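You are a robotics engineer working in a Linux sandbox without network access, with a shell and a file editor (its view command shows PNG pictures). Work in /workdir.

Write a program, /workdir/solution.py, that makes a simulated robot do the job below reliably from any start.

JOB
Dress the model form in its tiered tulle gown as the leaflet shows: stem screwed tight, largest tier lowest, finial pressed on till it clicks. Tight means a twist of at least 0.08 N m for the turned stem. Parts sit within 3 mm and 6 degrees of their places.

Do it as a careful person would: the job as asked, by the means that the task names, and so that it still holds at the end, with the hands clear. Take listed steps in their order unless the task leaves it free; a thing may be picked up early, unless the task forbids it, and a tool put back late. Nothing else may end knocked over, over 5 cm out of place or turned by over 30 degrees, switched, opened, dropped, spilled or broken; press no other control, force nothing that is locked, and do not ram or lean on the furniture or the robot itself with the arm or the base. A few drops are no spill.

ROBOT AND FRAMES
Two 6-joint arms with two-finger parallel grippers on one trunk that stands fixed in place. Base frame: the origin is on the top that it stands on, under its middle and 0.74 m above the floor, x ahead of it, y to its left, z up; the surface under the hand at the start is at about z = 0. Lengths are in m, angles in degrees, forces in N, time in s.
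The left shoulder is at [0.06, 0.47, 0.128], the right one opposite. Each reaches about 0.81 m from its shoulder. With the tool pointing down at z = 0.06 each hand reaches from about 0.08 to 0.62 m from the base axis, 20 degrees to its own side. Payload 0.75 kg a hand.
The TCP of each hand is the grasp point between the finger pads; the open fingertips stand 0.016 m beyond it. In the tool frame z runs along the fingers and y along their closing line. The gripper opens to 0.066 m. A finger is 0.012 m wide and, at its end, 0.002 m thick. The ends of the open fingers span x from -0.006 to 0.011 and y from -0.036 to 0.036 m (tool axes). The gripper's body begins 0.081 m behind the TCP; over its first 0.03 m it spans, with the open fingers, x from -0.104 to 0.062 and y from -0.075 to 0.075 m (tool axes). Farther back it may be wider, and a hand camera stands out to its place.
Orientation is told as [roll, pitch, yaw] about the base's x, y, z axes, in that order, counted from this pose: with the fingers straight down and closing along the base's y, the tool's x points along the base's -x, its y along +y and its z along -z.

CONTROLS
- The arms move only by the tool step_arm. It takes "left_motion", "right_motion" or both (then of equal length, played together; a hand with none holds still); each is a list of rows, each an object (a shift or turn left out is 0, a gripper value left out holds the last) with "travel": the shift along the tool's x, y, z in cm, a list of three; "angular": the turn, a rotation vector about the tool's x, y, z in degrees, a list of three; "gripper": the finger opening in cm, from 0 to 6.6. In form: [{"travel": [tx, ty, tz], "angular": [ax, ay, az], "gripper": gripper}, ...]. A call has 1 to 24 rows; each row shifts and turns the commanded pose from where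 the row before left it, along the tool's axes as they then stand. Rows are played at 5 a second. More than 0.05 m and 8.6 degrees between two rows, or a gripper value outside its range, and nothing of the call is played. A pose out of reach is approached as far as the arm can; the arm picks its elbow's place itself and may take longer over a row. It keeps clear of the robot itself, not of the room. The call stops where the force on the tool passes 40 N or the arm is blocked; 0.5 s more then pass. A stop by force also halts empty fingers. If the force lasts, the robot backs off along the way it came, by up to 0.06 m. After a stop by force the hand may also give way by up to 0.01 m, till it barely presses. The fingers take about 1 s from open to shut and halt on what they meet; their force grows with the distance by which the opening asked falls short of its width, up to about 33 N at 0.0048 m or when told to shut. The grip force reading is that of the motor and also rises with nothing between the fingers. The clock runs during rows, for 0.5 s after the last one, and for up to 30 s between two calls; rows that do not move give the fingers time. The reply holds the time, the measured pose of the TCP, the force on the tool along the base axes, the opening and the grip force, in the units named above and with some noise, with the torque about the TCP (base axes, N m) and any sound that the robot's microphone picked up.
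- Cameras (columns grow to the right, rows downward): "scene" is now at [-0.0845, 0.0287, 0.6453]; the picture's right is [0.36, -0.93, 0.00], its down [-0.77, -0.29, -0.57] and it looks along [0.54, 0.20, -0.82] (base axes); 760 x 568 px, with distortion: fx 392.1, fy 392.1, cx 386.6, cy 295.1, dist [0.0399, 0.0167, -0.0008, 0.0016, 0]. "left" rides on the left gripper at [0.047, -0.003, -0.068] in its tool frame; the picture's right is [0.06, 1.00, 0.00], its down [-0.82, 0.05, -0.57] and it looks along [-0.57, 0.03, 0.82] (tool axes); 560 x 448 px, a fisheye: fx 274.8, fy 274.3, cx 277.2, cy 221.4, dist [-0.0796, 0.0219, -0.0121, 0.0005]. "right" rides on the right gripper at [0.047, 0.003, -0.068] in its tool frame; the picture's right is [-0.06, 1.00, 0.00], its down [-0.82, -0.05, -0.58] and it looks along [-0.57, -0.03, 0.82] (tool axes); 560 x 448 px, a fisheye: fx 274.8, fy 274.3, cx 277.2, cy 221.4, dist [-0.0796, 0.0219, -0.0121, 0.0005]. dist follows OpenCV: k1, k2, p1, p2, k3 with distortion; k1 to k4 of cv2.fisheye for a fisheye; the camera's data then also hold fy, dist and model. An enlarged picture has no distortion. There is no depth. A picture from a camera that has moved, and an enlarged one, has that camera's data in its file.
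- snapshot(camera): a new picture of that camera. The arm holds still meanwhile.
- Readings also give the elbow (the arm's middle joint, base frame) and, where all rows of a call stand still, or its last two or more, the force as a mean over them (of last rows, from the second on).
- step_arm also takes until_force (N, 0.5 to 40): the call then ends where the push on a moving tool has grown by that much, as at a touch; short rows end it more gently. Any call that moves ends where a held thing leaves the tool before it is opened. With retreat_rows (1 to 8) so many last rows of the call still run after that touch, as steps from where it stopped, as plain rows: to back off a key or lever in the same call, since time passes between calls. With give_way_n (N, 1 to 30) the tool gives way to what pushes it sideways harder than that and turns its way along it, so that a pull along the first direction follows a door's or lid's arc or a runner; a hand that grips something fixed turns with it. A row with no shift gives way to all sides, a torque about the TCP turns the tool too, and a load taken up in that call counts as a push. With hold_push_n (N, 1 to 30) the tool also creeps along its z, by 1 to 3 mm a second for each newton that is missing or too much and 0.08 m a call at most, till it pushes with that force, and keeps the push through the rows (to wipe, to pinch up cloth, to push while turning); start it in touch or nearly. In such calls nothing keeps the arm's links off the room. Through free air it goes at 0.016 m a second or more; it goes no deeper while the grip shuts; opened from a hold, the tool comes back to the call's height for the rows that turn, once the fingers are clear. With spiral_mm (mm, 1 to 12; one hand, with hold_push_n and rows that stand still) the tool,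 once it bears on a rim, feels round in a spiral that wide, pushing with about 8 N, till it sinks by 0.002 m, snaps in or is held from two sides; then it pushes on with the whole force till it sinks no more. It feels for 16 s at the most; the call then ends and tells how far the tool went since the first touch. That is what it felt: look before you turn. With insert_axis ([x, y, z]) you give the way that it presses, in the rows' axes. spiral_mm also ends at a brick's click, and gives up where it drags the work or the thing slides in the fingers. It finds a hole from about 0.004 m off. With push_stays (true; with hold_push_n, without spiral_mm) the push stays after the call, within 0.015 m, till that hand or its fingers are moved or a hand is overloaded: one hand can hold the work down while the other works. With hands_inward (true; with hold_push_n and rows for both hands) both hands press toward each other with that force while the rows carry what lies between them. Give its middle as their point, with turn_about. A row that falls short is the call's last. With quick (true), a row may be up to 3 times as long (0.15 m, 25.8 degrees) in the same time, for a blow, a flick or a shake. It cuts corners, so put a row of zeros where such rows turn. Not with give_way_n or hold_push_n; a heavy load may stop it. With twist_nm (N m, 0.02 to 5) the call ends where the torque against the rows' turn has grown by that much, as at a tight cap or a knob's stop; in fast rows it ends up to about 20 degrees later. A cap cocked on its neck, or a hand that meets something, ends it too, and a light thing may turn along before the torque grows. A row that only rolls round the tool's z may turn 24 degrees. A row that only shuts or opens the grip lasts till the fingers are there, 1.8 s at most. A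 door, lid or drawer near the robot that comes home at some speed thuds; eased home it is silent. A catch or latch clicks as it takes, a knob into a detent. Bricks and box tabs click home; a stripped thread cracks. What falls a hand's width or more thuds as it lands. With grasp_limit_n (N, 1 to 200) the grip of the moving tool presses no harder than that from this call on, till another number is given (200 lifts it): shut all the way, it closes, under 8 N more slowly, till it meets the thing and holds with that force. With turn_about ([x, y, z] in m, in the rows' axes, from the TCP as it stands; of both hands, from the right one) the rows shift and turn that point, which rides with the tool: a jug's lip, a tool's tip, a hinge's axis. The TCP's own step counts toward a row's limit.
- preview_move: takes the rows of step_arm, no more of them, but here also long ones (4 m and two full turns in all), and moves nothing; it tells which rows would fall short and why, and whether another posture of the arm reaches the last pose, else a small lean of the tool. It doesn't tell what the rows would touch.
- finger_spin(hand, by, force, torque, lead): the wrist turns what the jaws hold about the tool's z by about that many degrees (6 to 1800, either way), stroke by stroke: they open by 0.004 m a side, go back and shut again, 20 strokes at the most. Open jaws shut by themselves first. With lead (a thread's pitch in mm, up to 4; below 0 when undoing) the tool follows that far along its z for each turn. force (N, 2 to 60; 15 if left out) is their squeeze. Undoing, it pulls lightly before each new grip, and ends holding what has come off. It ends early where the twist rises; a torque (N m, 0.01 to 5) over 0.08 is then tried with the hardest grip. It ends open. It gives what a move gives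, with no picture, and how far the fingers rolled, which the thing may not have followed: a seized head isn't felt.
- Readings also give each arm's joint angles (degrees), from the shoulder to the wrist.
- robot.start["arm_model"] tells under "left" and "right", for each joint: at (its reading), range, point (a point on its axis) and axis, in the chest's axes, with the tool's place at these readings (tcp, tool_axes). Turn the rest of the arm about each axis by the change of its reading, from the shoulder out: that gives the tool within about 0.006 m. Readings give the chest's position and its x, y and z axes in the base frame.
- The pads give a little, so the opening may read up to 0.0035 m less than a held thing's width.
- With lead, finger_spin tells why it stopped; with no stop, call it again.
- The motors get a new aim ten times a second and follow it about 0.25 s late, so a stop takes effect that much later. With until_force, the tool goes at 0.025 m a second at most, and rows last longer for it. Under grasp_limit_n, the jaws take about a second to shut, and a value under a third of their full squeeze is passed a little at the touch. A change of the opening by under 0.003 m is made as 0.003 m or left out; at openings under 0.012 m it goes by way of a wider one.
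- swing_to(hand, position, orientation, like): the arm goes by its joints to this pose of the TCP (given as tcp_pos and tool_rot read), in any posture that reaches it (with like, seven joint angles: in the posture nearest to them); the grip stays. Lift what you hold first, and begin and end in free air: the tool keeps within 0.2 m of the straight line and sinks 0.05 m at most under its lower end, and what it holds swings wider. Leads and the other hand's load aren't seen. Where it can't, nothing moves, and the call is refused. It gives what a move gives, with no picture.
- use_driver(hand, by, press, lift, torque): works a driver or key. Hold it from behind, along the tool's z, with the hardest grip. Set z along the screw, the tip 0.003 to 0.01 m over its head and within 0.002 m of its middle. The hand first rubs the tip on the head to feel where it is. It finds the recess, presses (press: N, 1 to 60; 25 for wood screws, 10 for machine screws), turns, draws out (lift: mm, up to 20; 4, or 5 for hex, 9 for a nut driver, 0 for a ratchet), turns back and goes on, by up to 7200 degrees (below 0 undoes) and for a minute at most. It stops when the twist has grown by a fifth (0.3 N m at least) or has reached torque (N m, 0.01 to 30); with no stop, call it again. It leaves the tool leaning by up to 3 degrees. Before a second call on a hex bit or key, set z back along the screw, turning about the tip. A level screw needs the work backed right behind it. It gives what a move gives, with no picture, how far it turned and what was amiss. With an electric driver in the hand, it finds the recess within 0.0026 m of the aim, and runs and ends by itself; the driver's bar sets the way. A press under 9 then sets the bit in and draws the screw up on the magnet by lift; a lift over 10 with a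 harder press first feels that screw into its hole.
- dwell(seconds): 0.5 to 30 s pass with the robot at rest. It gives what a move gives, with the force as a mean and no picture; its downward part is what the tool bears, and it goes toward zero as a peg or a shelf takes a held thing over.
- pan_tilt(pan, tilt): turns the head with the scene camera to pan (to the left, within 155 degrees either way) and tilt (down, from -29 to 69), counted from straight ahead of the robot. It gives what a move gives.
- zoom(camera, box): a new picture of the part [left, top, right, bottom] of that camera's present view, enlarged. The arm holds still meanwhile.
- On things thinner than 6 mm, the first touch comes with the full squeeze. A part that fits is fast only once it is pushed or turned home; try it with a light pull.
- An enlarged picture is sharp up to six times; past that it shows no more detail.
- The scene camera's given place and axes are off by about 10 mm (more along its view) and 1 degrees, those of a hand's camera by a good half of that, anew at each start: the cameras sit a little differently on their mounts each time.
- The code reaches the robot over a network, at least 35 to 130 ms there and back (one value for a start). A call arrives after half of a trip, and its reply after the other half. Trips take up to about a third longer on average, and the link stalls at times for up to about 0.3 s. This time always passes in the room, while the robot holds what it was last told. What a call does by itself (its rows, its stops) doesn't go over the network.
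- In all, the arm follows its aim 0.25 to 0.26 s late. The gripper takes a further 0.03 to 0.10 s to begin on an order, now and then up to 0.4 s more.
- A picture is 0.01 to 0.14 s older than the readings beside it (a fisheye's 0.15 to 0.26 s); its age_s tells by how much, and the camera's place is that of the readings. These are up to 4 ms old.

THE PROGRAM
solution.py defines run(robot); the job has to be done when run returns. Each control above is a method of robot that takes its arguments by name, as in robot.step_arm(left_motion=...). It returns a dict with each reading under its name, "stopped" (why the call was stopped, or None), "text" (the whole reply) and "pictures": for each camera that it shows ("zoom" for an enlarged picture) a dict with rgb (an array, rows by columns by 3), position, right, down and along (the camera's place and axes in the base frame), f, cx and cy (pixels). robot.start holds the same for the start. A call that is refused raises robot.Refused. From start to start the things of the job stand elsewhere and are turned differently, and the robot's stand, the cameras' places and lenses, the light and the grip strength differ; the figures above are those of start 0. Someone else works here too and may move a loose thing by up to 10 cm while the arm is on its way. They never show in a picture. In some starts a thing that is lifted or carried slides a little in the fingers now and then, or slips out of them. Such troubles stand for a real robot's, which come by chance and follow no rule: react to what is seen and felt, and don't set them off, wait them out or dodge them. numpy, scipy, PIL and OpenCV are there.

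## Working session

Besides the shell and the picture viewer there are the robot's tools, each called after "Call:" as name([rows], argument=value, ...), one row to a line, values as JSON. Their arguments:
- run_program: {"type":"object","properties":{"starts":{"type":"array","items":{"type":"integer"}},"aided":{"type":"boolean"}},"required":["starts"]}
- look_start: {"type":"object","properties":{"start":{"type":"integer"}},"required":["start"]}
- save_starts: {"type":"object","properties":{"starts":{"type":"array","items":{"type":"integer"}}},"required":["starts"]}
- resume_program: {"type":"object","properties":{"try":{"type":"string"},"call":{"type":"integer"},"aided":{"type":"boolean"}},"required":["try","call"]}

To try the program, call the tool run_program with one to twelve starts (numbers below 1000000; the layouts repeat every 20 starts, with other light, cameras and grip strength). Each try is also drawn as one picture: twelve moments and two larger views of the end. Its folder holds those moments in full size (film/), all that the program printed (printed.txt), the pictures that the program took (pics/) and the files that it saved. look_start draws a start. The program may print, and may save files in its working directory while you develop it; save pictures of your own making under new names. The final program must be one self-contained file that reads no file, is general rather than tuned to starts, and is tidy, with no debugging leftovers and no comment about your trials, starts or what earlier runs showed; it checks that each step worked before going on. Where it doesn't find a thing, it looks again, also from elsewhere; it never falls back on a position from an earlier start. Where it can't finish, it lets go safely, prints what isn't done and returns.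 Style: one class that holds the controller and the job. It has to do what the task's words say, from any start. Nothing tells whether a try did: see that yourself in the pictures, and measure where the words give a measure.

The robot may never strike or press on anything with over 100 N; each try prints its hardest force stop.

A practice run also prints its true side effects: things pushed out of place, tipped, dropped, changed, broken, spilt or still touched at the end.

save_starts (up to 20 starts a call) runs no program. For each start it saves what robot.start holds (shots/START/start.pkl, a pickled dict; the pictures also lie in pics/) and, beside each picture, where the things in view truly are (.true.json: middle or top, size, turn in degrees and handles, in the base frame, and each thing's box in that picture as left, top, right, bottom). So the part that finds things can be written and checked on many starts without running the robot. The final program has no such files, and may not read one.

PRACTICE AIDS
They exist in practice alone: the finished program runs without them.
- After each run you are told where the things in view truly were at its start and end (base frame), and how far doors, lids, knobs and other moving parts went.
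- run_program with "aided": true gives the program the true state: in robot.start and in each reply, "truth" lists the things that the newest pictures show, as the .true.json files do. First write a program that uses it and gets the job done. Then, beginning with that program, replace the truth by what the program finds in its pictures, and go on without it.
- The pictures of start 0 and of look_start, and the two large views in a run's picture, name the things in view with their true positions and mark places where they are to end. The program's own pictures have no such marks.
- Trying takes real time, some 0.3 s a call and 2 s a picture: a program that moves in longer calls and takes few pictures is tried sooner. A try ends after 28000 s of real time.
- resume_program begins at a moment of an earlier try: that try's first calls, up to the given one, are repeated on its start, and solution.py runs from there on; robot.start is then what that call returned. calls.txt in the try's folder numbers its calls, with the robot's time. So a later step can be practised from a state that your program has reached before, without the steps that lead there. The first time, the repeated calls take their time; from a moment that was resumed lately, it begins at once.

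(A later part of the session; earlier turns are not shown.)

```bash
cd /workdir; cat dev/src/e_ctrl.py
```

```text
class Dresser:
    """The controller of both arms and the job that it does."""

    def __init__(self, robot):
        self.robot = robot
        self.arms = {side: Record(side=side, sag=np.zeros(6), load=None, calibrated=False,
                                  adrift=False, snags=[]) for side in SHOULDER}
        self.clicked = False
        self.read(robot.start)
        self.lenses = dict(robot.start['pictures'])
        for side, arm in self.arms.items():
            arm.aim = arm.joints
            tcp, axes, _, _ = arm_chain(arm.joints)
            arm.camera_place = undo(axes, self.lenses[side]['position'] - SHOULDER[side] - tcp)
            arm.camera_axes = axes.T @ camera_axes(self.lenses[side])
        self.errors = {camera: np.zeros(18) for camera in DOUBT}
        self.sightings, self.marks, self.tower = [], [], []
        self.ground = self.area = None  # what the parts covered at first, and along with now
        self.parts = {name: Record(name=name, shape=shape, pivot=TABLE_MIDDLE, axis=UP, lost=True,
                                   mark=None, fit=None, refuted=[])
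                      for name, shape in SHAPES.items()}

    # ------------------------------------------------------------------------------ readings
    def read(self, reply):
        for side, arm in self.arms.items():
            axes = euler('xyz', *np.radians(reply[side + '_tool_rot'])) @ TOOL_DOWN
            arm.joints = arm_joints(reply[side + '_tcp_pos'] - SHOULDER[side], axes)
            arm.width = reply[side + '_grip_width']
        sounds = reply.get('text', '').partition('heard:')[2]
        self.clicked |= 'snap' in sounds or 'click' in sounds
        return reply

    def tool_pose(self, side, joints=None, errors=None):
        """Where a tool truly is at these readings, or now."""
        joints = self.arms[side].joints if joints is None else joints
        errors = self.errors[side] if errors is None else errors
        tcp, axes, _, _ = arm_chain(joints + errors[:6])
        tilt = spin(errors[9:12])
        return SHOULDER[side] + errors[6:9] + apply(tilt, tcp), tilt @ axes

    def joints_for(self, side, tcp, axes):
        """The readings at which a tool truly has this pose."""
        errors = self.errors[side]
        tilt = spin(errors[9:12])
        from_shoulder = undo(tilt, tcp - SHOULDER[side] - errors[6:9])
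        return arm_joints(from_shoulder, tilt.T @ axes) - errors[:6]

    def camera_reading(self, camera, picture):
        """Six numbers that tell where the robot takes a camera to be."""
        place, axes = np.array(picture['position']), camera_axes(picture)
        if camera == 'scene':
            return np.r_[place, Rotation.from_matrix(axes).as_rotvec()]
        arm = self.arms[camera]
        tool = axes @ arm.camera_axes.T
        return arm_joints(place - tool @ arm.camera_place - SHOULDER[camera], tool)

    def camera_pose(self, camera, reading=None, errors=None):
        """Where a camera truly is at a reading, or now."""
        errors = self.errors[camera] if errors is None else errors
        if camera == 'scene':
            if reading is None:
                reading = self.camera_reading(camera, self.lenses[camera])
            place, axes = reading[..., :3], spin(reading[..., 3:])
        else:
            arm = self.arms[camera]
            tcp, tool = self.tool_pose(camera, reading, errors)
            place, axes = tcp + tool @ arm.camera_place, tool @ arm.camera_axes
        return place + axes @ errors[12:15], axes @ spin(errors[15:])

    # ------------------------------------------------------------------------------ calibration
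    def misfit(self, camera, seen, errors, marks):
        """By how many standard deviations a camera's sightings miss their upright landmarks."""
        place, axes = self.camera_pose(camera, seen.reading, errors)
        miss = undo(axes, marks - place) - seen.pivot
        tilt = undo(seen.across, np.cross(seen.axis, axes[:, 2]))
        return apply(seen.weights, np.c_[miss, tilt])

    def calibrate(self):
        """Finds the robot's errors and the landmarks' places that best explain all sightings."""
        first_mark = 18 * len(DOUBT)
        doubt = np.concatenate([DOUBT[camera] * DOUBT_UNITS + 1e-7 for camera in DOUBT]
                               + [[1, 1, mark.doubt] for mark in self.marks])
        state = np.concatenate(list(self.errors.values()) + [mark.place for mark in self.marks])
        expected = np.r_[np.zeros(first_mark), state[first_mark:]]
        expected[first_mark + 2::3] = [mark.height for mark in self.marks]
        groups = []
        for index, camera in enumerate(DOUBT):
            fits = [vars(fit) for fit in self.sightings if fit.camera == camera]
            if fits:
                keys = ('reading', 'pivot', 'axis', 'across', 'weights', 'mark')
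                seen = Record(**{key: np.array([fit[key] for fit in fits]) for key in keys})
                own = np.tile(18 * index + np.arange(18), (len(fits), 1))
                columns = np.c_[own, first_mark + 3 * seen.mark[:, None] + [0, 1, 2]]
                groups.append((camera, seen, columns))
        for tolerance in (1e5, 1e3, 100, 15, 15):
            normal, pull = np.diag(doubt ** -2.0), (expected - state) / doubt ** 2
            for camera, seen, columns in groups:
                nudged = state[columns] + np.vstack([np.zeros(21), 1e-6 * np.eye(21)])[:, None]
                misses = np.array([self.misfit(camera, seen, x[0, :18], x[:, 18:]) for x in nudged])
                slopes = np.moveaxis(misses[1:] - misses[0], 0, 1) / 1e-6
                trust = 1 / (1 + np.sum(misses[0] ** 2, 1) / tolerance)
                for at, slope, miss, weight in zip(columns, slopes, misses[0], trust):
                    normal[np.ix_(at, at)] += weight * slope @ slope.T
                    pull[at] -= weight * slope @ miss
            state = state + np.linalg.solve(normal, pull)
        self.errors = dict(zip(DOUBT, state[:first_mark].reshape(-1, 18)))
        for mark, place in zip(self.marks, state[first_mark:].reshape(-1, 3)):
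            mark.place = place
        for part in self.parts.values():
            if part.mark is not None:
                part.pivot, part.axis = self.marks[part.mark].place, UP
            elif part.fit is not None:
                part.pivot, part.axis = self.resting_pose(part, part.fit)

    def seen_pose(self, fit):
        """The pivot and axis of a fitted outline in the base frame."""
        place, axes = self.camera_pose(fit.camera, fit.reading)
        return place + axes @ fit.pivot, axes @ fit.axis

    def level(self, part, axis):
        """The height that a part's pivot has on the form or, if it isn't there, on the table."""
        return self.home(part)[2] if part in self.tower else resting_height(part.shape, axis)

    def resting_pose(self, part, fit):
        """The same as seen_pose, but the head camera takes the distance from the part's level."""
        pivot, axis = self.seen_pose(fit)
        if fit.camera != 'scene':
            return pivot, axis
        axis = UP if axis[2] > np.cos(15 * DEG) else axis
        eye, _ = self.camera_pose(fit.camera, fit.reading)
        return eye + (pivot - eye) * (eye[2] - self.level(part, axis)) / (eye[2] - pivot[2]), axis

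    def note(self, part, fit):
        """Takes over where a part was seen. One that stands upright also serves as a landmark."""
        pivot, axis = self.resting_pose(part, fit)
        height = self.level(part, UP)
        standing = axis[2] > np.cos(15 * DEG)
        if all(arm.calibrated for arm in self.arms.values()):
            standing &= abs(pivot[2] - height) < 0.005
            if length(pivot - part.pivot) > 0.004:
                part.mark = None
        if part.lost or not standing:
            part.mark = None
        part.fit, part.lost = fit, False
        if standing:
            if part.mark is None:
                part.mark = len(self.marks)
                doubt = 0.0005 if part in self.tower[1:] else 0.0002
                self.marks.append(Record(place=pivot, height=height, doubt=doubt))
            fit.mark = part.mark
            fit.across, fit.weights = fit_weights(fit)
            self.sightings.append(fit)
        self.calibrate()

    # ------------------------------------------------------------------------------ looking
    def view(self, camera, point, radius):
        """An enlarged picture of a ball, or None if that camera doesn't see it."""
        place, axes = self.camera_pose(camera)
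        lens, local = self.lenses[camera], undo(axes, point - place)
        size = np.array(lens['rgb'].shape[1::-1])
        middle = lens_pixel(lens, local)
        if local[2] < 0.03 or (middle < 15).any() or (middle > size - 15).any():
            return None
        across = align(UP, unit(local))[:, :2].T * radius
        half = np.max([abs(lens_pixel(lens, local + way) - middle) for way in across], 0)
        half = size * np.clip((half / size).max(), 1 / 12, 0.49)
        middle = np.clip(middle, half, size - half)
        box = np.r_[middle - half, middle + half].astype(int).tolist()
        picture = self.robot.zoom(camera=camera, box=box)['pictures']['zoom']
        rgb, reading = picture['rgb'], self.camera_reading(camera, picture)
        place, axes = self.camera_pose(camera, reading)
        return Record(camera=camera, reading=reading, place=place, axes=axes, f=picture['f'],
                      centre=np.array([picture['cx'], picture['cy']]), rgb=rgb, blurred={},
                      fields={}, size=np.array(rgb.shape[1::-1]), tone=np.log(rgb + np.float32(25)))

    def fit_in(self, view, shape, pivot, axes, reach, tilt_doubt):
        """Seeks a part in a view, within reach of a place and with its axis near one of axes."""
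        axes = np.atleast_2d(axes)
        if abs(axes[:, 2].mean()) < 0.5:
            shape = LYING.get(shape.label, shape)
        fit = best_fit(view, shape, (pivot - view.place) @ view.axes, axes @ view.axes, reach,
                       tilt_doubt)
        if fit:
            fit.camera, fit.reading = view.camera, view.reading
        return fit

    def sight(self, camera, shape, pivot, axis, reach=0.008, tilt_doubt=0.05):
        """Measures a part that should be near a pose. None if it isn't there."""
        for search in [reach] + [0.005] * (reach > 0.025):
            view = self.view(camera, pivot, shape.ball / 1000 + search)
            fit = view and self.fit_in(view, shape, pivot, axis, search, tilt_doubt)
            if not fit or fit.power < 0.27:
                return None
            pivot, axis = self.seen_pose(fit)
        return fit if fit.power > 0.33 and lightness_agrees(view, shape, fit) else None

    # ------------------------------------------------------------------------------ room
    def obstacles(self, but=()):
        """Cylinders around the robot's body and the parts that stand about."""
        held = [arm.load.part for arm in self.arms.values() if arm.load]
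        cylinders = list(BODY)
        for part in self.parts.values():
            if not part.lost and part not in [*held, *but]:
                cylinders += hull_cylinders(part.shape, part.pivot, part.axis)
        return cylinders

    def outside(self, points):
        """How far points lie outside the area of the parts."""
        sides = self.area.equations
        return (points[..., :2] @ sides[:, :2].T + sides[:, 2]).max(-1)

    def clearance(self, side, joints, points, cylinders):
        """For each posture, how near the arm and these points (tool axes) come to anything.
        Outside the parts' area low things may stand, and behind it tall ones."""
        tcp, axes = self.tool_pose(side, joints)
        _, _, wrist, elbow = arm_chain(joints)
        hand = tcp[:, None] + np.einsum('nij,pj->npi', axes, points)
        links = [elbow * share for share in (0.5, 0.75)]
        links += [elbow + (wrist - elbow) * share for share in np.linspace(0, 1, 7)]
        links = SHOULDER[side] + np.stack(links, 1)
        x, z = hand[..., 0], hand[..., 2]
        room = [gap(hand, cylinders), np.where(points[:, 2] < -0.02, z, z + 0.02)]
        if self.area:
            room += [np.maximum(0.04 - self.outside(hand), z - 0.055),
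                     np.maximum(self.area.max_bound[0] + 0.025 + 0.2 * z - x, z - 0.3)]
        return np.minimum(np.min(room, (0, 2)), gap(links, cylinders).min(1) - 0.04)

    def permitted(self, arm, tcp, axes):
        """Whether the robot lets a hand come down to a pose, and a little nearer to its base."""
        tcp = tcp + 0.004 * unit((SHOULDER[arm.side] - tcp) * [1, 1, 0])
        way = self.joints_for(arm.side, tcp + np.linspace(0.06, -0.002, 4)[:, None] * UP, axes)
        if base_distance(way).min() > BASE_ZONE:
            return True
        rows = motion_rows(np.vstack([np.linspace(arm.aim, way[0], 4), way[1:]]))
        return 'body' not in self.robot.preview_move(**{arm.side + '_motion': rows})['text']

    # ------------------------------------------------------------------------------ moving
    def send(self, arm, rows, **options):
        """Has an arm play rows. Gives the reply; a stop raises a Setback."""
        reply = self.read(self.robot.step_arm(**{arm.side + '_motion': rows}, **options))
        if reply['stopped'] or 'out of reach' in reply['text']:
            arm.aim, arm.adrift = arm.joints, True
            raise Setback(f"the {arm.side} arm stopped: {reply['stopped'] or 'out of reach'}")
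        return reply

    def play(self, arm, path, grip=None, rest=0):
        """Commands a path of joint angles. Gives the last reply."""
        knots = np.array([arm.aim, *path])
        fine = np.vstack([np.linspace(a, b, 8, endpoint=False) for a, b in zip(knots, knots[1:])]
                         + [knots[-1:]])
        shifts, turns = pose_steps(fine)
        effort = np.r_[0, np.cumsum(np.maximum(length(shifts) / 0.035, length(turns) / 7.5))]
        stops = np.linspace(0, effort[-1], int(effort[-1]) + 2)
        aims = np.stack([np.interp(stops, effort, joint) for joint in fine.T], 1)
        rows = motion_rows(aims) + [{'travel': [0, 0, 0]}] * rest
        if grip is not None:
            rows[0]['gripper'] = 100 * grip
        for first in range(0, len(rows), 24):
            reply = self.send(arm, rows[first:first + 24])
        arm.aim = aims[-1]
        return reply

    @staticmethod
    def friction(joints):
        """By how much each joint trails its command when it moves back and when it moves on."""
        tcp, _, wrist, elbow = arm_chain(joints)
        outward = np.array([np.cos(joints[0]), np.sin(joints[0]), 0])
        load = (0.68 * elbow + 0.65 * wrist + 0.32 * tcp) @ outward
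        return (np.array([-0.18, -0.1 - 3.2 * load, -0.35, -0.15, -0.22, -0.18]) * DEG,
                np.array([0.18, 0.45, 0.35, 0.15, 0.22, 0.18]) * DEG)

    def follow(self, arm, path, **options):
        """Moves along a path of joint angles, commanding as far ahead as friction asks for."""
        lag, before, aims = arm.aim - arm.joints - arm.sag, arm.joints, []
        for last, goal in zip([before, *path], path):
            lag = np.clip(lag + LEAD * (goal - last), *self.friction(goal))
            aims.append(goal + arm.sag + lag)
        reply = self.play(arm, aims, **options)
        back, on = self.friction(arm.joints)
        way = path[-1] - (path[-2] if len(path) > 1 else before)
        moved = (abs(arm.joints - before) > 0.15 * DEG) & (abs(way) > 0.1 * DEG)
        lag = arm.aim - arm.joints
        arm.sag = np.where(moved, lag - np.where(way > 0, on, back),
                           np.clip(arm.sag, lag - on, lag - back))
        return reply

    def line(self, arm, tcp, axes):
        """Joint angles along the straight way to a pose."""
        start, start_axes = self.tool_pose(arm.side)
        share = np.linspace(0, 1, int(length(tcp - start) / 0.02) + 2)[1:, None]
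        turns = spin(share * Rotation.from_matrix(axes @ start_axes.T).as_rotvec())
        path = self.joints_for(arm.side, start + share * (tcp - start), turns @ start_axes)
        if joint_room(path).min() < -4 * DEG:
            raise Setback(f'the {arm.side} arm does not reach')
        return path

    def settle(self, arm, tcp, axes, within):
        """Brings the fingertips that near to a pose, or to rest over what they meet before."""
        for attempt in range(12):
            now, now_axes = self.tool_pose(arm.side)
            miss = now - tcp + PINCH * (now_axes - axes)[:, 2]
            if length(miss * [1, 1, 0.7]) < within * max(1, attempt / 4):
                return
            sag, reply = arm.sag, self.follow(arm, self.line(arm, tcp, axes), rest=2)
            over = self.tool_pose(arm.side)[0][2] - tcp[2]
            if reply[arm.side + '_mean force'][2] > TOUCH and over > 0.0005:
                arm.sag, tcp = sag, tcp + (over + 0.0007) * UP
                self.follow(arm, self.line(arm, tcp, axes), rest=2)

    def shift(self, arm, way, **options):
        tcp, axes = self.tool_pose(arm.side)
        return self.follow(arm, self.line(arm, tcp + way, axes), **options)

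    def rise(self, side, joints, level):
        """Joint angles straight up to a level; where the arm runs out, up from the shoulder."""
        tcp, axes = self.tool_pose(side, joints)
        path, straight = [joints], True
        for height in np.arange(0.02, level - tcp[2] + 0.015, 0.02):
            goal = self.joints_for(side, tcp + height * UP, axes)
            straight = straight and joint_room(goal) > -2 * DEG
            path.append(goal if straight else path[-1] - [0, 0.045, 0, 0, 0, 0])

    def route(self, arm, start, goal, points):
        """The room that a way between two postures leaves, and that way: up as far as needed,
        across, and down."""
        cylinders, best = self.obstacles(), None
        wanted = 0.03 if arm.calibrated else 0.06
        for level in np.arange(0.04, 0.47, 0.03):
            up, down = self.rise(arm.side, start, level), self.rise(arm.side, goal, level)
            count = int(abs(down[-1] - up[-1]).max() / (5 * DEG)) + 8
            across = np.linspace(up[-1], down[-1], count)
            gaps = [self.clearance(arm.side, leg, points, cylinders) for leg in (up, across, down)]
            room = min(gaps[1].min(), *(leg.min() + max(wanted - leg[0], 0) for leg in gaps[::2]))
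            if best is None or room > best[0] + 0.002:
                best = room, [*up[1:], *down[::-1]]
            if room > wanted - 0.003:
                break
        return best

    def travel(self, arm, goal, **options):
        """Goes to a posture; by way of the parked one if there is no room otherwise."""
        points = hand_points(max(arm.width, options.get('grip', 0)))
        if arm.load:
            load = arm.load
            points = np.vstack([points, hull_points(load.part.shape, load.pivot, load.axis)])
        for stops in ([arm.joints, goal], [arm.joints, PARKED[arm.side], goal]):
            rooms, paths = zip(*(self.route(arm, a, b, points) for a, b in zip(stops, stops[1:])))
            if min(rooms) > 0.005:
                self.follow(arm, sum(paths, []), rest=2, **options)
                return
        arm.snags.append(goal)
        raise Setback(f'the {arm.side} arm finds no free way')

    def swing(self, arm, aim):
        """Commands a posture outright, whatever the arm's command was before."""
        tcp, axes, _, _ = arm_chain(aim)
        turn = Rotation.from_matrix(axes @ TOOL_DOWN).as_euler('xyz', degrees=True)
        mirror = -1 if arm.side == 'left' else 1
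        like = np.insert(aim / DEG * [mirror, 1, 1, mirror, 1, mirror], 2, 0)
        self.read(self.robot.swing_to(hand=arm.side, position=(SHOULDER[arm.side] + tcp).tolist(),
                                      orientation=turn.tolist(), like=like.tolist()))
        arm.aim, arm.adrift = aim, False

    @staticmethod
    def from_parked(arm):
        return abs(arm.joints - PARKED[arm.side]).max()

    def park(self, arm):
        if self.from_parked(arm) > 4 * DEG:
            self.travel(arm, PARKED[arm.side])

    def park_both(self):
        for arm in sorted(self.arms.values(), key=self.from_parked, reverse=True):
            self.park(arm)

    def use(self, side):
        """Clears the way for one arm."""
        self.park(self.arms['right' if side == 'left' else 'left'])
        return self.arms[side]

    def viewpoints(self, arm, point, distance):
        """Postures with room to spare from which a hand's camera looks at a point."""
        heading, lean = np.meshgrid(np.arange(24) * 15 * DEG, np.array([-15, 0, 15, 30]) * DEG)
        axes = tool_axes(heading.ravel(), lean.ravel())
        tcp = point - distance * unit(axes[..., 2] - 0.2 * axes[..., 0])
        joints = self.joints_for(arm.side, tcp, axes)
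        joints = joints[(joint_room(joints) > 8 * DEG) & (base_distance(joints) > BASE_ZONE)]
        if len(joints) == 0:
            return joints
        room = self.clearance(arm.side, joints, hand_points(WIDE_OPEN), self.obstacles())
        return joints[room > (0.025 if arm.calibrated else 0.05)]

    def in_open_view(self, side, point):
        """Whether a point lies in the half of a hand's picture that the fingers leave free."""
        place, axes = self.camera_pose(side)
        local = undo(axes, point - place)
        return local[1] < -0.05 * local[2] and abs(local[0]) < local[2] < 0.35

    def calibrate_arm(self, arm):
        """Looks at the big parts from postures as different as can be."""
        marks = [part for part in self.parts.values()
                 if part.shape.hull[0][0] > 50 and part.mark is not None and not part.lost]
        options = [(part, joints) for part in marks if part.name != 'foot'
                   for joints in self.viewpoints(arm, part.pivot, 0.1)
                   if abs(joints[5]) < 110 * DEG and abs(joints[3]) < 60 * DEG]
        postures, seen, weights = [], {}, np.array([1.5, 1, 1, 1, 1.5, 0.5])
        for _ in range(10):
            if not options or len(postures) == 6:
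                break
            choices = np.array([joints for _, joints in options])
            merit = -posture_cost(choices)
            if postures:
                merit = length((choices[:, None] - postures) * weights).min(1)
            part, joints = options[merit.argmax()]
            self.travel(arm, joints, grip=WIDE_OPEN)
            near = [other for other in marks if other is part
                    or self.in_open_view(arm.side, other.pivot)]
            for other in sorted(near, key=lambda other: length(other.pivot - part.pivot))[:3]:
                reach = (0.06, 0.045, 0.03, 0.02)[min(len(postures), 3)]
                fit = self.sight(arm.side, other.shape, other.pivot, UP, reach, 0.1)
                if fit:
                    self.note(other, fit)
                    seen[other.name] = other
                if other is part and fit:
                    postures.append(joints)
                elif other is part:
                    options = [option for option in options if option[0] is not part]
        self.park(arm)
        for part in seen.values():
            if not self.sight('scene', part.shape, part.pivot, UP, 0.004):
                self.sightings = [fit for fit in self.sightings
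                                  if fit.camera != arm.side or fit.mark != part.mark]
        self.calibrate()
        arm.calibrated = True
```

```bash
cd /workdir; sed -n 1,290p dev/src/g_job.py
```

```text
    # ------------------------------------------------------------------------------ planning
    def holds(self, part, pivot, axis, cylinders, headroom=0.05, spare=0.006):
        """For each arm and slant, the best way to hold a part at a pose, and what it costs."""
        shape, axes = part.shape, approaches(part.shape, axis)
        tcp = np.array([grasp_point(shape, pivot, axis, grasp(shape, slant), ways)
                        for slant, ways in enumerate(axes)])
        lean = np.arctan2(-axes[..., 2, 0], -axes[..., 2, 2])
        opening = opening_for(shape.width / 1000)
        least, usual, greatest = np.radians(shape.leans)
        fits = (lean > least) & (lean < greatest) & (lowest_point(tcp, axes, opening) > -0.001)
        unusual = (lean - usual) ** 2 + 4 * abs(axes[..., 2, 1])
        unusual[ENDWISE:] += 2
        best = Record(pivot=pivot, axis=axis, cost=np.full((2, ENDWISE + 1), np.inf),
                      axes=np.zeros((2, ENDWISE + 1, 3, 3)))
        for hand, (side, arm) in enumerate(self.arms.items()):
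            low = self.joints_for(side, tcp, axes)
            high = self.joints_for(side, tcp + headroom * UP, axes)
            able = (fits & (joint_room(low) > 2 * DEG) & (joint_room(high) > 0)
                    & (base_distance(low) > 0.7 * BASE_ZONE))
            if not able.any():
                continue
            room = np.zeros(lean.shape)
            room[able] = self.clearance(side, low[able], hand_points(opening), cylinders)
            costs = (unusual + 3 * np.maximum(1 - room / 0.03, 0) ** 2
                     + posture_cost(low) + 0.3 * posture_cost(high)
                     + sum(np.exp(-4 * length(low - snag) ** 2) for snag in arm.snags))
            for slant, cost in enumerate(costs):
                for k in cost.argsort():
                    way = slant, k
                    if room[way] > spare and self.permitted(arm, tcp[way], axes[way]):
                        best.cost[hand, slant], best.axes[hand, slant] = cost[k], axes[way]
                        break
        return best

    def home(self, part):
        """Where a part's pivot belongs on the form."""
        top = self.tower[-1] if self.tower else self.parts['foot']
        return np.r_[top.pivot[:2], (part.shape.base + part.shape.pivot) / 1000]

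    def earlier(self, part):
        parts = list(self.parts.values())
        return parts[:parts.index(part)]

    def gown(self, part):
        """Cylinders around the form as it will be when a part's turn comes."""
        return [cylinder for other in self.earlier(part)
                for cylinder in hull_cylinders(other.shape, self.home(other), UP)]

    def form_holds(self, part, headroom):
        others = self.obstacles([part, *self.earlier(part)])
        goal = self.holds(part, self.home(part), UP, others, headroom)
        if part.name == 'stem':
            goal.cost[:, np.flatnonzero(SLANTS)] = np.inf
        elif part.name != 'finial':  # held aslant, a part hides the peg from the camera
            goal.cost[:, np.flatnonzero(SLANTS > 35 * DEG)] += 2
        return goal

    def free_spots(self, part, count=10):
        """Roomy places on the table, clear of where the gown will hang."""
        radius = max(part.shape.hull[0][0], part.shape.hull[-1][1] / 2) / 1000
        grid = np.mgrid[0.05:0.6:0.015, -0.3:0.7:0.015, 0:1].reshape(3, -1).T
        gown = (*self.home(part)[:2], HEM + 0.02, 1)
        bases = [(x, y, 0.16, 1) for x, y, _ in SHOULDER.values()]
        room = gap(grid, [*self.obstacles([part]), gown, *bases])
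        room = np.minimum(room, 0.02 - self.outside(grid))
        merit = np.minimum(room - radius, 0.06) - 0.02 * length(grid - part.pivot)
        merit[room - radius < 0.012] = -np.inf
        spots = []
        while len(spots) < count and merit.max() > -np.inf:
            spots.append(grid[merit.argmax()])
            merit[length(grid - spots[-1]) < 0.06] = -np.inf
        return spots

    def table_holds(self, part, tilt, over=0):
        """The holds of a part that rests with a tilt on the free spots, or so far over them."""
        cylinders = self.obstacles([part]) + self.gown(part)
        axes = euler('ZY', np.arange(8 if tilt else 1) * 45 * DEG, tilt)[..., 2]
        height = resting_height(part.shape, axes[0]) + over
        return [self.holds(part, spot + height * UP, axis, cylinders)
                for spot in self.free_spots(part) for axis in axes]

    def plan(self, part, to_form=True, detours=0):
        """The next move of a part: which hand takes it how, and how it puts it where. It goes by
        way of the table where it has to be turned or handed on, less readily after detours."""
        def link(a, b):
            return (a.cost + b.cost).min() + 1.5

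        shape = part.shape
        goal = self.form_holds(part, (shape.mouth + shape.slide) / 1000 + 0.025)
        around = self.obstacles([part, *(self.tower if self.over_form(part) else [])])
        for skew in SKEWS:
            here = self.holds(part, part.pivot, spin(skew * UP) @ part.axis, around, spare=0.003)
            for arm, costs in zip(self.arms.values(), here.cost):
                if arm.load:
                    here.cost[:] = np.inf
                    costs[arm.load.slant] = 0
            if here.cost.min() < np.inf:
                break
        routes = [(link(here, goal) if to_form else np.inf, goal)]
        if to_form and shape is OVERTURNED:
            routes = [(link(here, a), a) for a in self.table_holds(part, TIPPING, 0.015)]
        elif routes[0][0] > 3.5 + 2 * detours:
            standing = self.table_holds(part, 0)
            onward = [min([link(a, goal)] + [link(a, b) + link(b, goal) for b in standing])
                      for a in standing]
            routes += [(link(here, a) + rest, a) for a, rest in zip(standing, onward)]
            if abs(part.axis[2]) < 0.95 and min(cost for cost, _ in routes) > 8 + 3 * detours:
                now = min(angle_between(part.axis, UP), TIPPING)
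                tilt = min(np.radians(shape.tilts), key=lambda tilt: abs(tilt - now))
                lying = self.table_holds(part, tilt)
                routes += [(link(here, a) + min([link(a, goal)] + [
                    link(a, b) + rest for b, rest in zip(standing, onward)]), a) for a in lying]
        cost, there = min(routes, key=lambda route: route[0], default=(np.inf, None))
        if cost == np.inf:
            raise Setback(f'no hand can get at the {shape.label}')
        hand, slant = np.unravel_index((here.cost + there.cost).argmin(), here.cost.shape)
        return Record(side=list(self.arms)[hand], slant=slant, take=here.axes[hand, slant],
                      put=there.axes[hand, slant], pivot=there.pivot, axis=there.axis,
                      skew=spin(skew * UP), final=there is goal)

    def in_the_way(self, part):
        """Whether the gown would come down on a loose part, or keep the hands from it."""
        beside = length((hull_points(part.shape, part.pivot, part.axis) - self.home(part))[:, :2])
        if beside.min() < HEM + 0.008:
            return part.name not in ('stem', 'cage', 'largest') and len(self.tower) < 4
        if beside.min() > 0.2:
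            return False
        others = self.obstacles([part, *self.earlier(part)])
        now, later = (self.holds(part, part.pivot, part.axis, cylinders).cost.min()
                      for cylinders in (self.obstacles([part]), others + self.gown(part)))
        return later > max(3, now + 2)

    # ------------------------------------------------------------------------------ handling
    def squeeze(self, arm, opening, force=200):
        self.send(arm, [{'gripper': 100 * opening}, {'travel': [0, 0, 0]}], grasp_limit_n=force)

    def reach_for(self, arm, part, axes, grip):
        """Looks at a part from just above, and brings the open fingers round it."""
        shape, planned_axis, opening = part.shape, part.axis, opening_for(grip.width)
        tcp = grasp_point(shape, part.pivot, part.axis, grip, axes)
        self.travel(arm, self.joints_for(arm.side, tcp + 0.05 * UP, axes), grip=opening)
        fit = self.sight(arm.side, shape, part.pivot, part.axis, 0.015, 0.1)
        if not fit:
            part.lost, part.refuted = True, part.refuted[-2:] + [part.pivot]
            raise Setback(f'the {shape.label} is not where it was')
        self.note(part, fit)
        axes = align(planned_axis, part.axis) @ axes
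        tcp = grasp_point(shape, part.pivot, part.axis, grip, axes)
        tcp[2] += max(0.001 - lowest_point(tcp, axes, opening), 0)
        self.settle(arm, tcp + 0.025 * UP, axes, 0.003)
        self.settle(arm, tcp, axes, 0.0008)

    def pick(self, part, move):
        """Takes a part and lifts it. Gives the arm that holds it."""
        arm, grip = self.use(move.side), grasp(part.shape, move.slant)
        self.reach_for(arm, part, move.take, grip)
        self.squeeze(arm, 0, GRIP_FORCE)
        tcp, axes = self.tool_pose(arm.side)
        arm.load = Record(part=part, slant=move.slant, width=grip.width,
                          pivot=undo(axes, part.pivot - tcp),
                          axis=undo(axes, move.skew @ part.axis))
        part.mark = part.fit = None
        if self.shift(arm, 0.025 * UP, rest=2)[arm.side + '_mean force'][2] < -TOUCH:
            self.settle(arm, tcp, axes, 0.001)
            self.let_go(arm)
            raise Setback(f'the {part.shape.label} does not come free')
        self.check_load(arm)
        return arm

    @staticmethod
    def holding(arm):
        return abs(arm.width - arm.load.width) < 0.006

    def check_load(self, arm):
        """Measures how a part lies in the fingers, as it may have slid or swung in them. Gives
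        whether its outline shows there."""
        load, shape = arm.load, arm.load.part.shape
        if not self.holding(arm):
            raise Setback(f'the {shape.label} is not in the fingers')
        tcp, axes = self.tool_pose(arm.side)
        pivot, axis = tcp + axes @ load.pivot, axes @ load.axis
        swung = spin(np.arange(-60, 61, 12)[:, None] * DEG * axes[:, 1]) @ axis
        fit = (self.sight(arm.side, shape, pivot, axis, 0.008, 0.15)
               or self.sight(arm.side, shape, pivot, swung, 0.02, 0.15))
        if fit:
            pivot, seen_axis = self.seen_pose(fit)
            load.pivot = undo(axes, pivot - tcp)
            if load.part.name not in FLAT or angle_between(axis, seen_axis) > 6 * DEG:
                load.axis = undo(axes, seen_axis)
        return bool(fit)

    @staticmethod
    def carrying(load, pivot, axis, axes):
        """The tool's pose, with axes near these, that gives its load a pose."""
        axes = align(axes @ load.axis, axis) @ axes
        return pivot - axes @ load.pivot, axes

    def let_go(self, arm):
        """Opens the fingers and draws them up."""
        tcp, axes = self.tool_pose(arm.side)
        load, arm.load = arm.load, None
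        if load:
            load.part.pivot, load.part.axis = tcp + axes @ load.pivot, axes @ load.axis
        self.squeeze(arm, opening_for(max(arm.width, 0.02)))
        self.follow(arm, self.rise(arm.side, arm.joints, tcp[2] + 0.04)[1:], rest=2)

    def set_down(self, arm, move):
        """Puts the load on the table; as it hangs, if it has swung far in the fingers."""
        part, hanging = arm.load.part, move.put @ arm.load.axis
        if angle_between(hanging, move.axis) > 25 * DEG:
            move.axis, move.pivot[2] = hanging, resting_height(part.shape, hanging)
        tcp, axes = self.carrying(arm.load, move.pivot, move.axis, move.put)
        self.travel(arm, self.joints_for(arm.side, tcp + 0.03 * UP, axes))
        self.check_load(arm)
        tcp, axes = self.carrying(arm.load, move.pivot, move.axis, move.put)
        self.settle(arm, tcp + 0.004 * UP, axes, 0.002)
        self.shift(arm, (tcp[2] - 0.0015 - self.tool_pose(arm.side)[0][2]) * UP, rest=1)
        self.let_go(arm)
        fit = self.sight(arm.side, part.shape, part.pivot, move.axis, 0.015, 0.1)
        if not fit:
            part.lost = True
            raise Setback(f'the {part.shape.label} did not stay where it was put')
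        self.note(part, fit)

    def to_stem(self, point, most=np.inf):
        """The level way from a point to the stem's axis, or so much of it."""
        way = (self.parts['stem'].pivot - point) * [1, 1, 0]
        return unit(way) * min(length(way), most)

    def lower(self, arm, tcp, axes, depth, play):
        """Lowers the load toward a pose, over a peg that begins depth higher and takes an offset
        of play, till it bears. Once on the peg, it uses its play so that the form rises straight.
        Gives the height that is then left, or None if nothing bears it."""
        load = arm.load
        inward = 0 if load.part.name in UNFASTENED else self.to_stem(self.home(load.part), 0.001)
        mouth = on_axis(load.part.shape, load.pivot, load.axis, load.part.shape.mouth)
        home, free, bearing, corrections = tcp + axes @ mouth, 1.0, 0, 4
        for _ in range(30):
            now, now_axes = self.tool_pose(arm.side)
            miss = now + now_axes @ mouth - home
            over = miss[2] - depth
            if bearing > (0 if miss[2] < 0.002 or over > -0.001 else 1):
                return miss[2]
            if miss[2] < -0.005:
                return None
            step, aside = np.clip(0.5 * over, 0.0025, 0.03), 0
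            if 0.001 < over < 0.005 and length(miss[:2]) > play and corrections:
                step, corrections = 0.0003, corrections - 1
            elif over < -0.004:
                step, aside = np.clip(miss[2] + 0.001, 0.002, 0.006), 1.5 * inward
            path = self.line(arm, tcp + aside + (miss[2] - step) * UP, axes)
            push = self.follow(arm, path, rest=2)[arm.side + '_mean force'][2]
            if over - step > 0.004:
                free = np.clip(push, free, 4)
            bearing = bearing + 1 if push > free + 4.5 else 0
        raise Setback(f'the {load.part.shape.label} does not go down')

    def measure_peg(self, part, move):
        """Has the hand that is to fetch a part look at the peg first, as the part will hide it."""
        arm, below = self.use(move.side), self.tower[-1]
        tcp = grasp_point(part.shape, move.pivot, UP, grasp(part.shape), move.put)
        self.travel(arm, self.joints_for(arm.side, tcp + 0.04 * UP, move.put), grip=WIDE_OPEN)
        fit = self.sight(arm.side, below.shape, below.pivot, UP, 0.012)
        if fit:
            below.mark = None
            self.note(below, fit)

    def slide_on(self, arm, move):
        """Slides the load over the peg on top of the form."""
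        part, below = arm.load.part, self.tower[-1]
        depth, play = part.shape.slide / 1000, 0.0008 if part.name in UNFASTENED else 0.0012
        tcp, axes = self.carrying(arm.load, self.home(part), UP, move.put)
        hover = (depth + part.shape.mouth / 1000 + 0.03) * UP
        self.travel(arm, self.joints_for(arm.side, tcp + hover, axes))
        for attempt in range(10):
            if not self.check_load(arm):
                break
            if part.shape.mouth == 0:
                fit = self.sight(arm.side, WORN[below.name], below.pivot, UP, 0.006)
                if fit and fit.power > (0.36 if below.name in FLAT else 0.45):
                    below.mark = None if attempt else below.mark
                    self.note(below, fit)
                elif below.name == 'foot' and not fit:
                    break
            spiral = 0.7 * play * attempt ** 0.5 if attempt > 2 else 0
            aside = spiral * euler('ZY', 2.4 * attempt, 0)[:, 0]
            tcp, axes = self.carrying(arm.load, self.home(part) + aside, UP, move.put)
            left = self.lower(arm, tcp, axes, depth, play)
            if left is not None and left < depth - 0.0035:  # it may have slid in the fingers
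                return
```

```bash
cd /workdir; sed -n 291,540p dev/src/g_job.py; cat dev/src/z_run.py
```

```text
            self.follow(arm, self.line(arm, tcp + (depth + 0.03) * UP, axes), rest=2)
            if left is None:
                break
        raise Setback(f'the {part.shape.label} does not go onto the {below.shape.label}')

    # ------------------------------------------------------------------------------ fastening
    def take_on_form(self, part, grip):
        """Brings the handiest open fingers round a part that is on the form. Gives their arm."""
        holds = self.form_holds(part, 0.075)
        if holds.cost.min() == np.inf:
            raise Setback(f'no hand can get at the {part.shape.label} on the form')
        hand, slant = np.unravel_index(holds.cost.argmin(), holds.cost.shape)
        arm = self.use(list(self.arms)[hand])
        self.reach_for(arm, part, align(UP, part.axis) @ holds.axes[hand, slant], grip)
        return arm

    def roll(self, arm, angle, lead=0):
        """Turns the wrist to an angle, along a thread. Gives the twist that it then feels."""
        turn = angle - arm.aim[5]
        sink, count = lead * turn / (2 * np.pi), int(abs(turn) / (23.5 * DEG)) + 1
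        reply = self.send(arm, [{'travel': [0, 0, 100 * sink]},
                                *[{'angular': [0, 0, turn / DEG / count]}] * count])
        tcp, axes, _, _ = arm_chain(np.r_[arm.aim[:5], angle])
        arm.aim = arm_joints(tcp + sink * axes[:, 2], axes)
        return reply[arm.side + '_ft_torque'][2]

    def roll_range(self, arm):
        """Between which angles a wrist can turn freely where it is."""
        angles = np.arange(-140, 141, 10) * DEG
        postures = np.c_[np.tile(arm.joints[:5], (len(angles), 1)), angles]
        room = self.clearance(arm.side, postures, hand_points(0.045), self.obstacles(
            [self.parts['foot'], self.parts['stem']]))
        tight = angles[(room < 0.008) | (joint_room(postures) < -2 * DEG)]
        return (tight[tight < arm.joints[5]].max(initial=-150 * DEG) + 10 * DEG,
                tight[tight > arm.joints[5]].min(initial=150 * DEG) - 10 * DEG)

    def stroke(self, arm, end):
        """Turns the gripped stem on, bearing on it lightly. Gives whether it has got tight."""
        sag, strains = arm.sag, []
        self.shift(arm, -0.003 * UP)
        # Strained any more often, the stem would roll out of fingers that slip.
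        while arm.aim[5] < end - 4 * DEG and len(strains) < 3 and max(strains, default=0) < FIRM:
            angle = min(arm.aim[5] + (8 if strains else 18) * DEG, end)
            twists = [self.roll(arm, angle, THREAD_LEAD)]
            while len(twists) < 5 and np.mean(twists) > 0.7 * TIGHT:
                twists.append(self.robot.dwell(seconds=0.5)[arm.side + '_ft_torque'][2])
            if len(twists) == 5:
                strains.append(np.mean(twists))
        arm.sag = sag
        self.shift(arm, 0.0003 * UP)
        return max(strains, default=0) > TIGHT

    def screw(self, part):
        """Turns the stem down, stroke by stroke, till it is tight."""
        arm = self.take_on_form(part, grasp(part.shape))
        first, last = self.roll_range(arm)
        for _ in range(int(2000 * DEG / max(last - first, 60 * DEG))):
            self.roll(arm, first)
            fit = self.sight(arm.side, part.shape, part.pivot, UP, 0.006)
            centre = self.seen_pose(fit)[0] if fit else part.pivot
            _, axes = self.tool_pose(arm.side)
            self.settle(arm, np.r_[centre[:2], self.home(part)[2] + 0.002 + PINCH],
                        align(axes[:, 2], -UP) @ axes, 0.0008)
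            self.squeeze(arm, 0)
            if abs(arm.width - part.shape.width / 1000) > 0.005:
                raise Setback('the stem is not in the fingers')
            if self.stroke(arm, last):
                self.let_go(arm)
                self.look_after(arm, part)
                return
            self.squeeze(arm, opening_for(arm.width))
        raise Setback('the stem does not get tight')

    def take_knob(self, part):
        """Grips the finial by its knob, over its shoulder. Gives the arm and the tool's pose."""
        arm = self.take_on_form(part, FINIAL_KNOB)
        self.squeeze(arm, 0)
        if arm.width < 0.007:
            raise Setback('the finial is not in the fingers')
        return arm, *self.tool_pose(arm.side)

    def press(self, part):
        """Pushes the finial down till it clicks."""
        arm, tcp, axes = self.take_knob(part)
        for _ in range(40):
            sunk = tcp[2] - self.tool_pose(arm.side)[0][2]
            reply = self.follow(arm, self.line(arm, tcp - (sunk + 0.002) * UP, axes), rest=2)
            if self.clicked or sunk > 0.01 or reply[arm.side + '_mean force'][2] > 36:
                break
        for _ in range(8):
            reply = self.follow(arm, self.line(arm, tcp + 0.001 * UP, axes), rest=2)
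            if reply[arm.side + '_mean force'][2] < 8:
                break
        self.let_go(arm)
        if not self.clicked:
            raise Setback('the finial does not click')
        self.look_after(arm, part)

    def straighten(self, part):
        """Eases the finial over the stem, if the parts between have shifted in their play."""
        for _ in range(3):
            if length(self.to_stem(part.pivot)) < 0.0018:
                return
            arm, tcp, axes = self.take_knob(part)
            self.settle(arm, tcp + self.to_stem(part.pivot, 0.003), axes, 0.0006)
            self.let_go(arm)
            self.look_after(arm, part)

    # ------------------------------------------------------------------------------ the job
    def sits(self, part, fit, rise=0):
        """Whether a sighting shows a part on its peg and no more than rise over its place."""
        pivot, axis = self.seen_pose(fit)
        eye, _ = self.camera_pose(fit.camera, fit.reading)
        ray, miss = unit(pivot - eye), pivot - self.home(part)
        miss = miss - ray * np.clip((miss - rise * UP) @ ray, -0.0015, 0.0015)
        return (length(miss[:2]) < 0.005 and -0.003 < miss[2] < rise + 0.002
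                and angle_between(axis, UP) < (8 if part.name in FLAT else 5) * DEG)

    def look_after(self, arm, part):
        """Measures a part that a hand has just left on the form."""
        fit = self.sight(arm.side, WORN[part.name], self.home(part), UP, 0.01)
        if not fit or not self.sits(part, fit, UNFASTENED.get(part.name, 0)):
            fit = self.look_on_form(part)
        if not fit:
            part.lost = True
            raise Setback(f'the {part.shape.label} did not stay on the form')
        self.note(part, fit)

    def put_on(self, part):
        """Brings a part onto the form, unless it is there already, and fastens it."""
        rise = UNFASTENED.get(part.name, 0)
        if not (part.fit and self.sits(part, part.fit, rise)):
            for detours in range(5):
                move = self.plan(part, detours=detours)
                if move.final and part.shape.mouth and not self.over_form(part):
                    self.measure_peg(part, move)
                arm = self.pick(part, move)
                if move.final:
                    break
                self.set_down(arm, move)
            else:
                raise Setback(f'the {part.shape.label} does not get to the form')
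            self.clicked = False
            self.slide_on(arm, move)
            self.let_go(arm)
            self.look_after(arm, part)
        if part.name == 'stem' and self.sits(part, part.fit, rise):
            self.screw(part)
        elif part.name == 'finial' and self.sits(part, part.fit, rise):
            self.press(part)
            self.straighten(part)
        if not self.sits(part, part.fit):
            raise Setback(f'the {part.shape.label} does not sit in its place')
        self.tower.append(part)
        self.note(part, part.fit)

    def put_aside(self, part):
        """Moves a part away from the form, if there is room for it yet."""
        try:
            move = self.plan(part, to_form=False)
        except Setback:
            return
        self.set_down(self.pick(part, move), move)

    def prepare(self):
        """Finds the parts and calibrates the arms on them."""
        for arm in self.arms.values():
            if arm.joints[2] < JOINT_LOW[2]:  # an arm that is nearly straight follows rows badly
                self.swing(arm, PARKED[arm.side])
        self.park_both()
        if self.area is None:
            self.read(self.robot.pan_tilt(pan=20, tilt=57))
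            self.lenses['scene'] = self.robot.snapshot(camera='scene')['pictures']['scene']
            self.search_by_head()
            if len(self.lost_parts()) > 4:
                raise Setback('too few of the parts are in sight')
            self.ground = self.covered()
            self.area = ConvexHull(self.ground)
        for side in ('right', 'left'):
            if not self.arms[side].calibrated:
                self.calibrate_arm(self.use(side))
                self.check_table()

    def covered(self):
        """Points of the table that outline the parts."""
        return np.vstack([hull_points(part.shape, part.pivot, part.axis)[:, :2]
                          for part in self.parts.values() if not part.lost])

    def next_part(self):
        return list(self.parts.values())[len(self.tower)]

    def step(self):
        """Makes sure of where everything is, and does the leaflet's next step."""
        if not all(arm.calibrated for arm in self.arms.values()):
            self.prepare()
        self.park_both()
        self.check_form()
        self.check_table()
        part = self.next_part()
        if part.name == 'foot':
            self.search_by_hand(part)
            self.tower.append(part)
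            return
        for other in self.lost_parts():
            self.search_by_hand(other)
        self.area = ConvexHull(np.vstack([self.ground, self.covered()]))
        for other in list(self.parts.values())[len(self.tower) + 1:]:
            if len(self.tower) > 1 and self.in_the_way(other):
                self.put_aside(other)
        self.put_on(part)

    def free_hands(self):
        """Sets down what the hands still hold, opens them and takes them out of the way."""
        self.read(self.robot.dwell(seconds=0.5))
        for arm in self.arms.values():
            if self.from_parked(arm) > 4 * DEG:
                arm.snags.append(arm.joints)
            if arm.adrift:
                self.swing(arm, arm.joints + arm.sag)
            if arm.load and self.holding(arm):
                self.set_down(arm, self.plan(arm.load.part, to_form=False))
            elif arm.load:
                part, arm.load = arm.load.part, None
                part.lost, part.pivot = True, self.tool_pose(arm.side)[0]
            if arm.width < 0.04:
                self.squeeze(arm, 0.045)
        self.park_both()

    def attempt(self, action):
        """Whether an action goes through without a setback."""
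        try:
            action()
        except (Setback, self.robot.Refused) as trouble:
            print(f'Setback: {trouble}')
            return False
        return True

    def dress(self):
        """Does the job. After a setback it frees its hands, looks round and tries again."""
        setbacks, free = 0, True
        while len(self.tower) < len(self.parts) and setbacks < 20:
            free = self.attempt(self.step if free else self.free_hands)
            setbacks += not free
        for _ in range(4):
            if self.attempt(self.free_hands):
                break
        missing = [part.shape.label for part in self.parts.values() if part not in self.tower]
        print('Not done: ' + ', '.join(missing) if missing else 'The form is dressed.')


def run(robot):
    Dresser(robot).dress()
```

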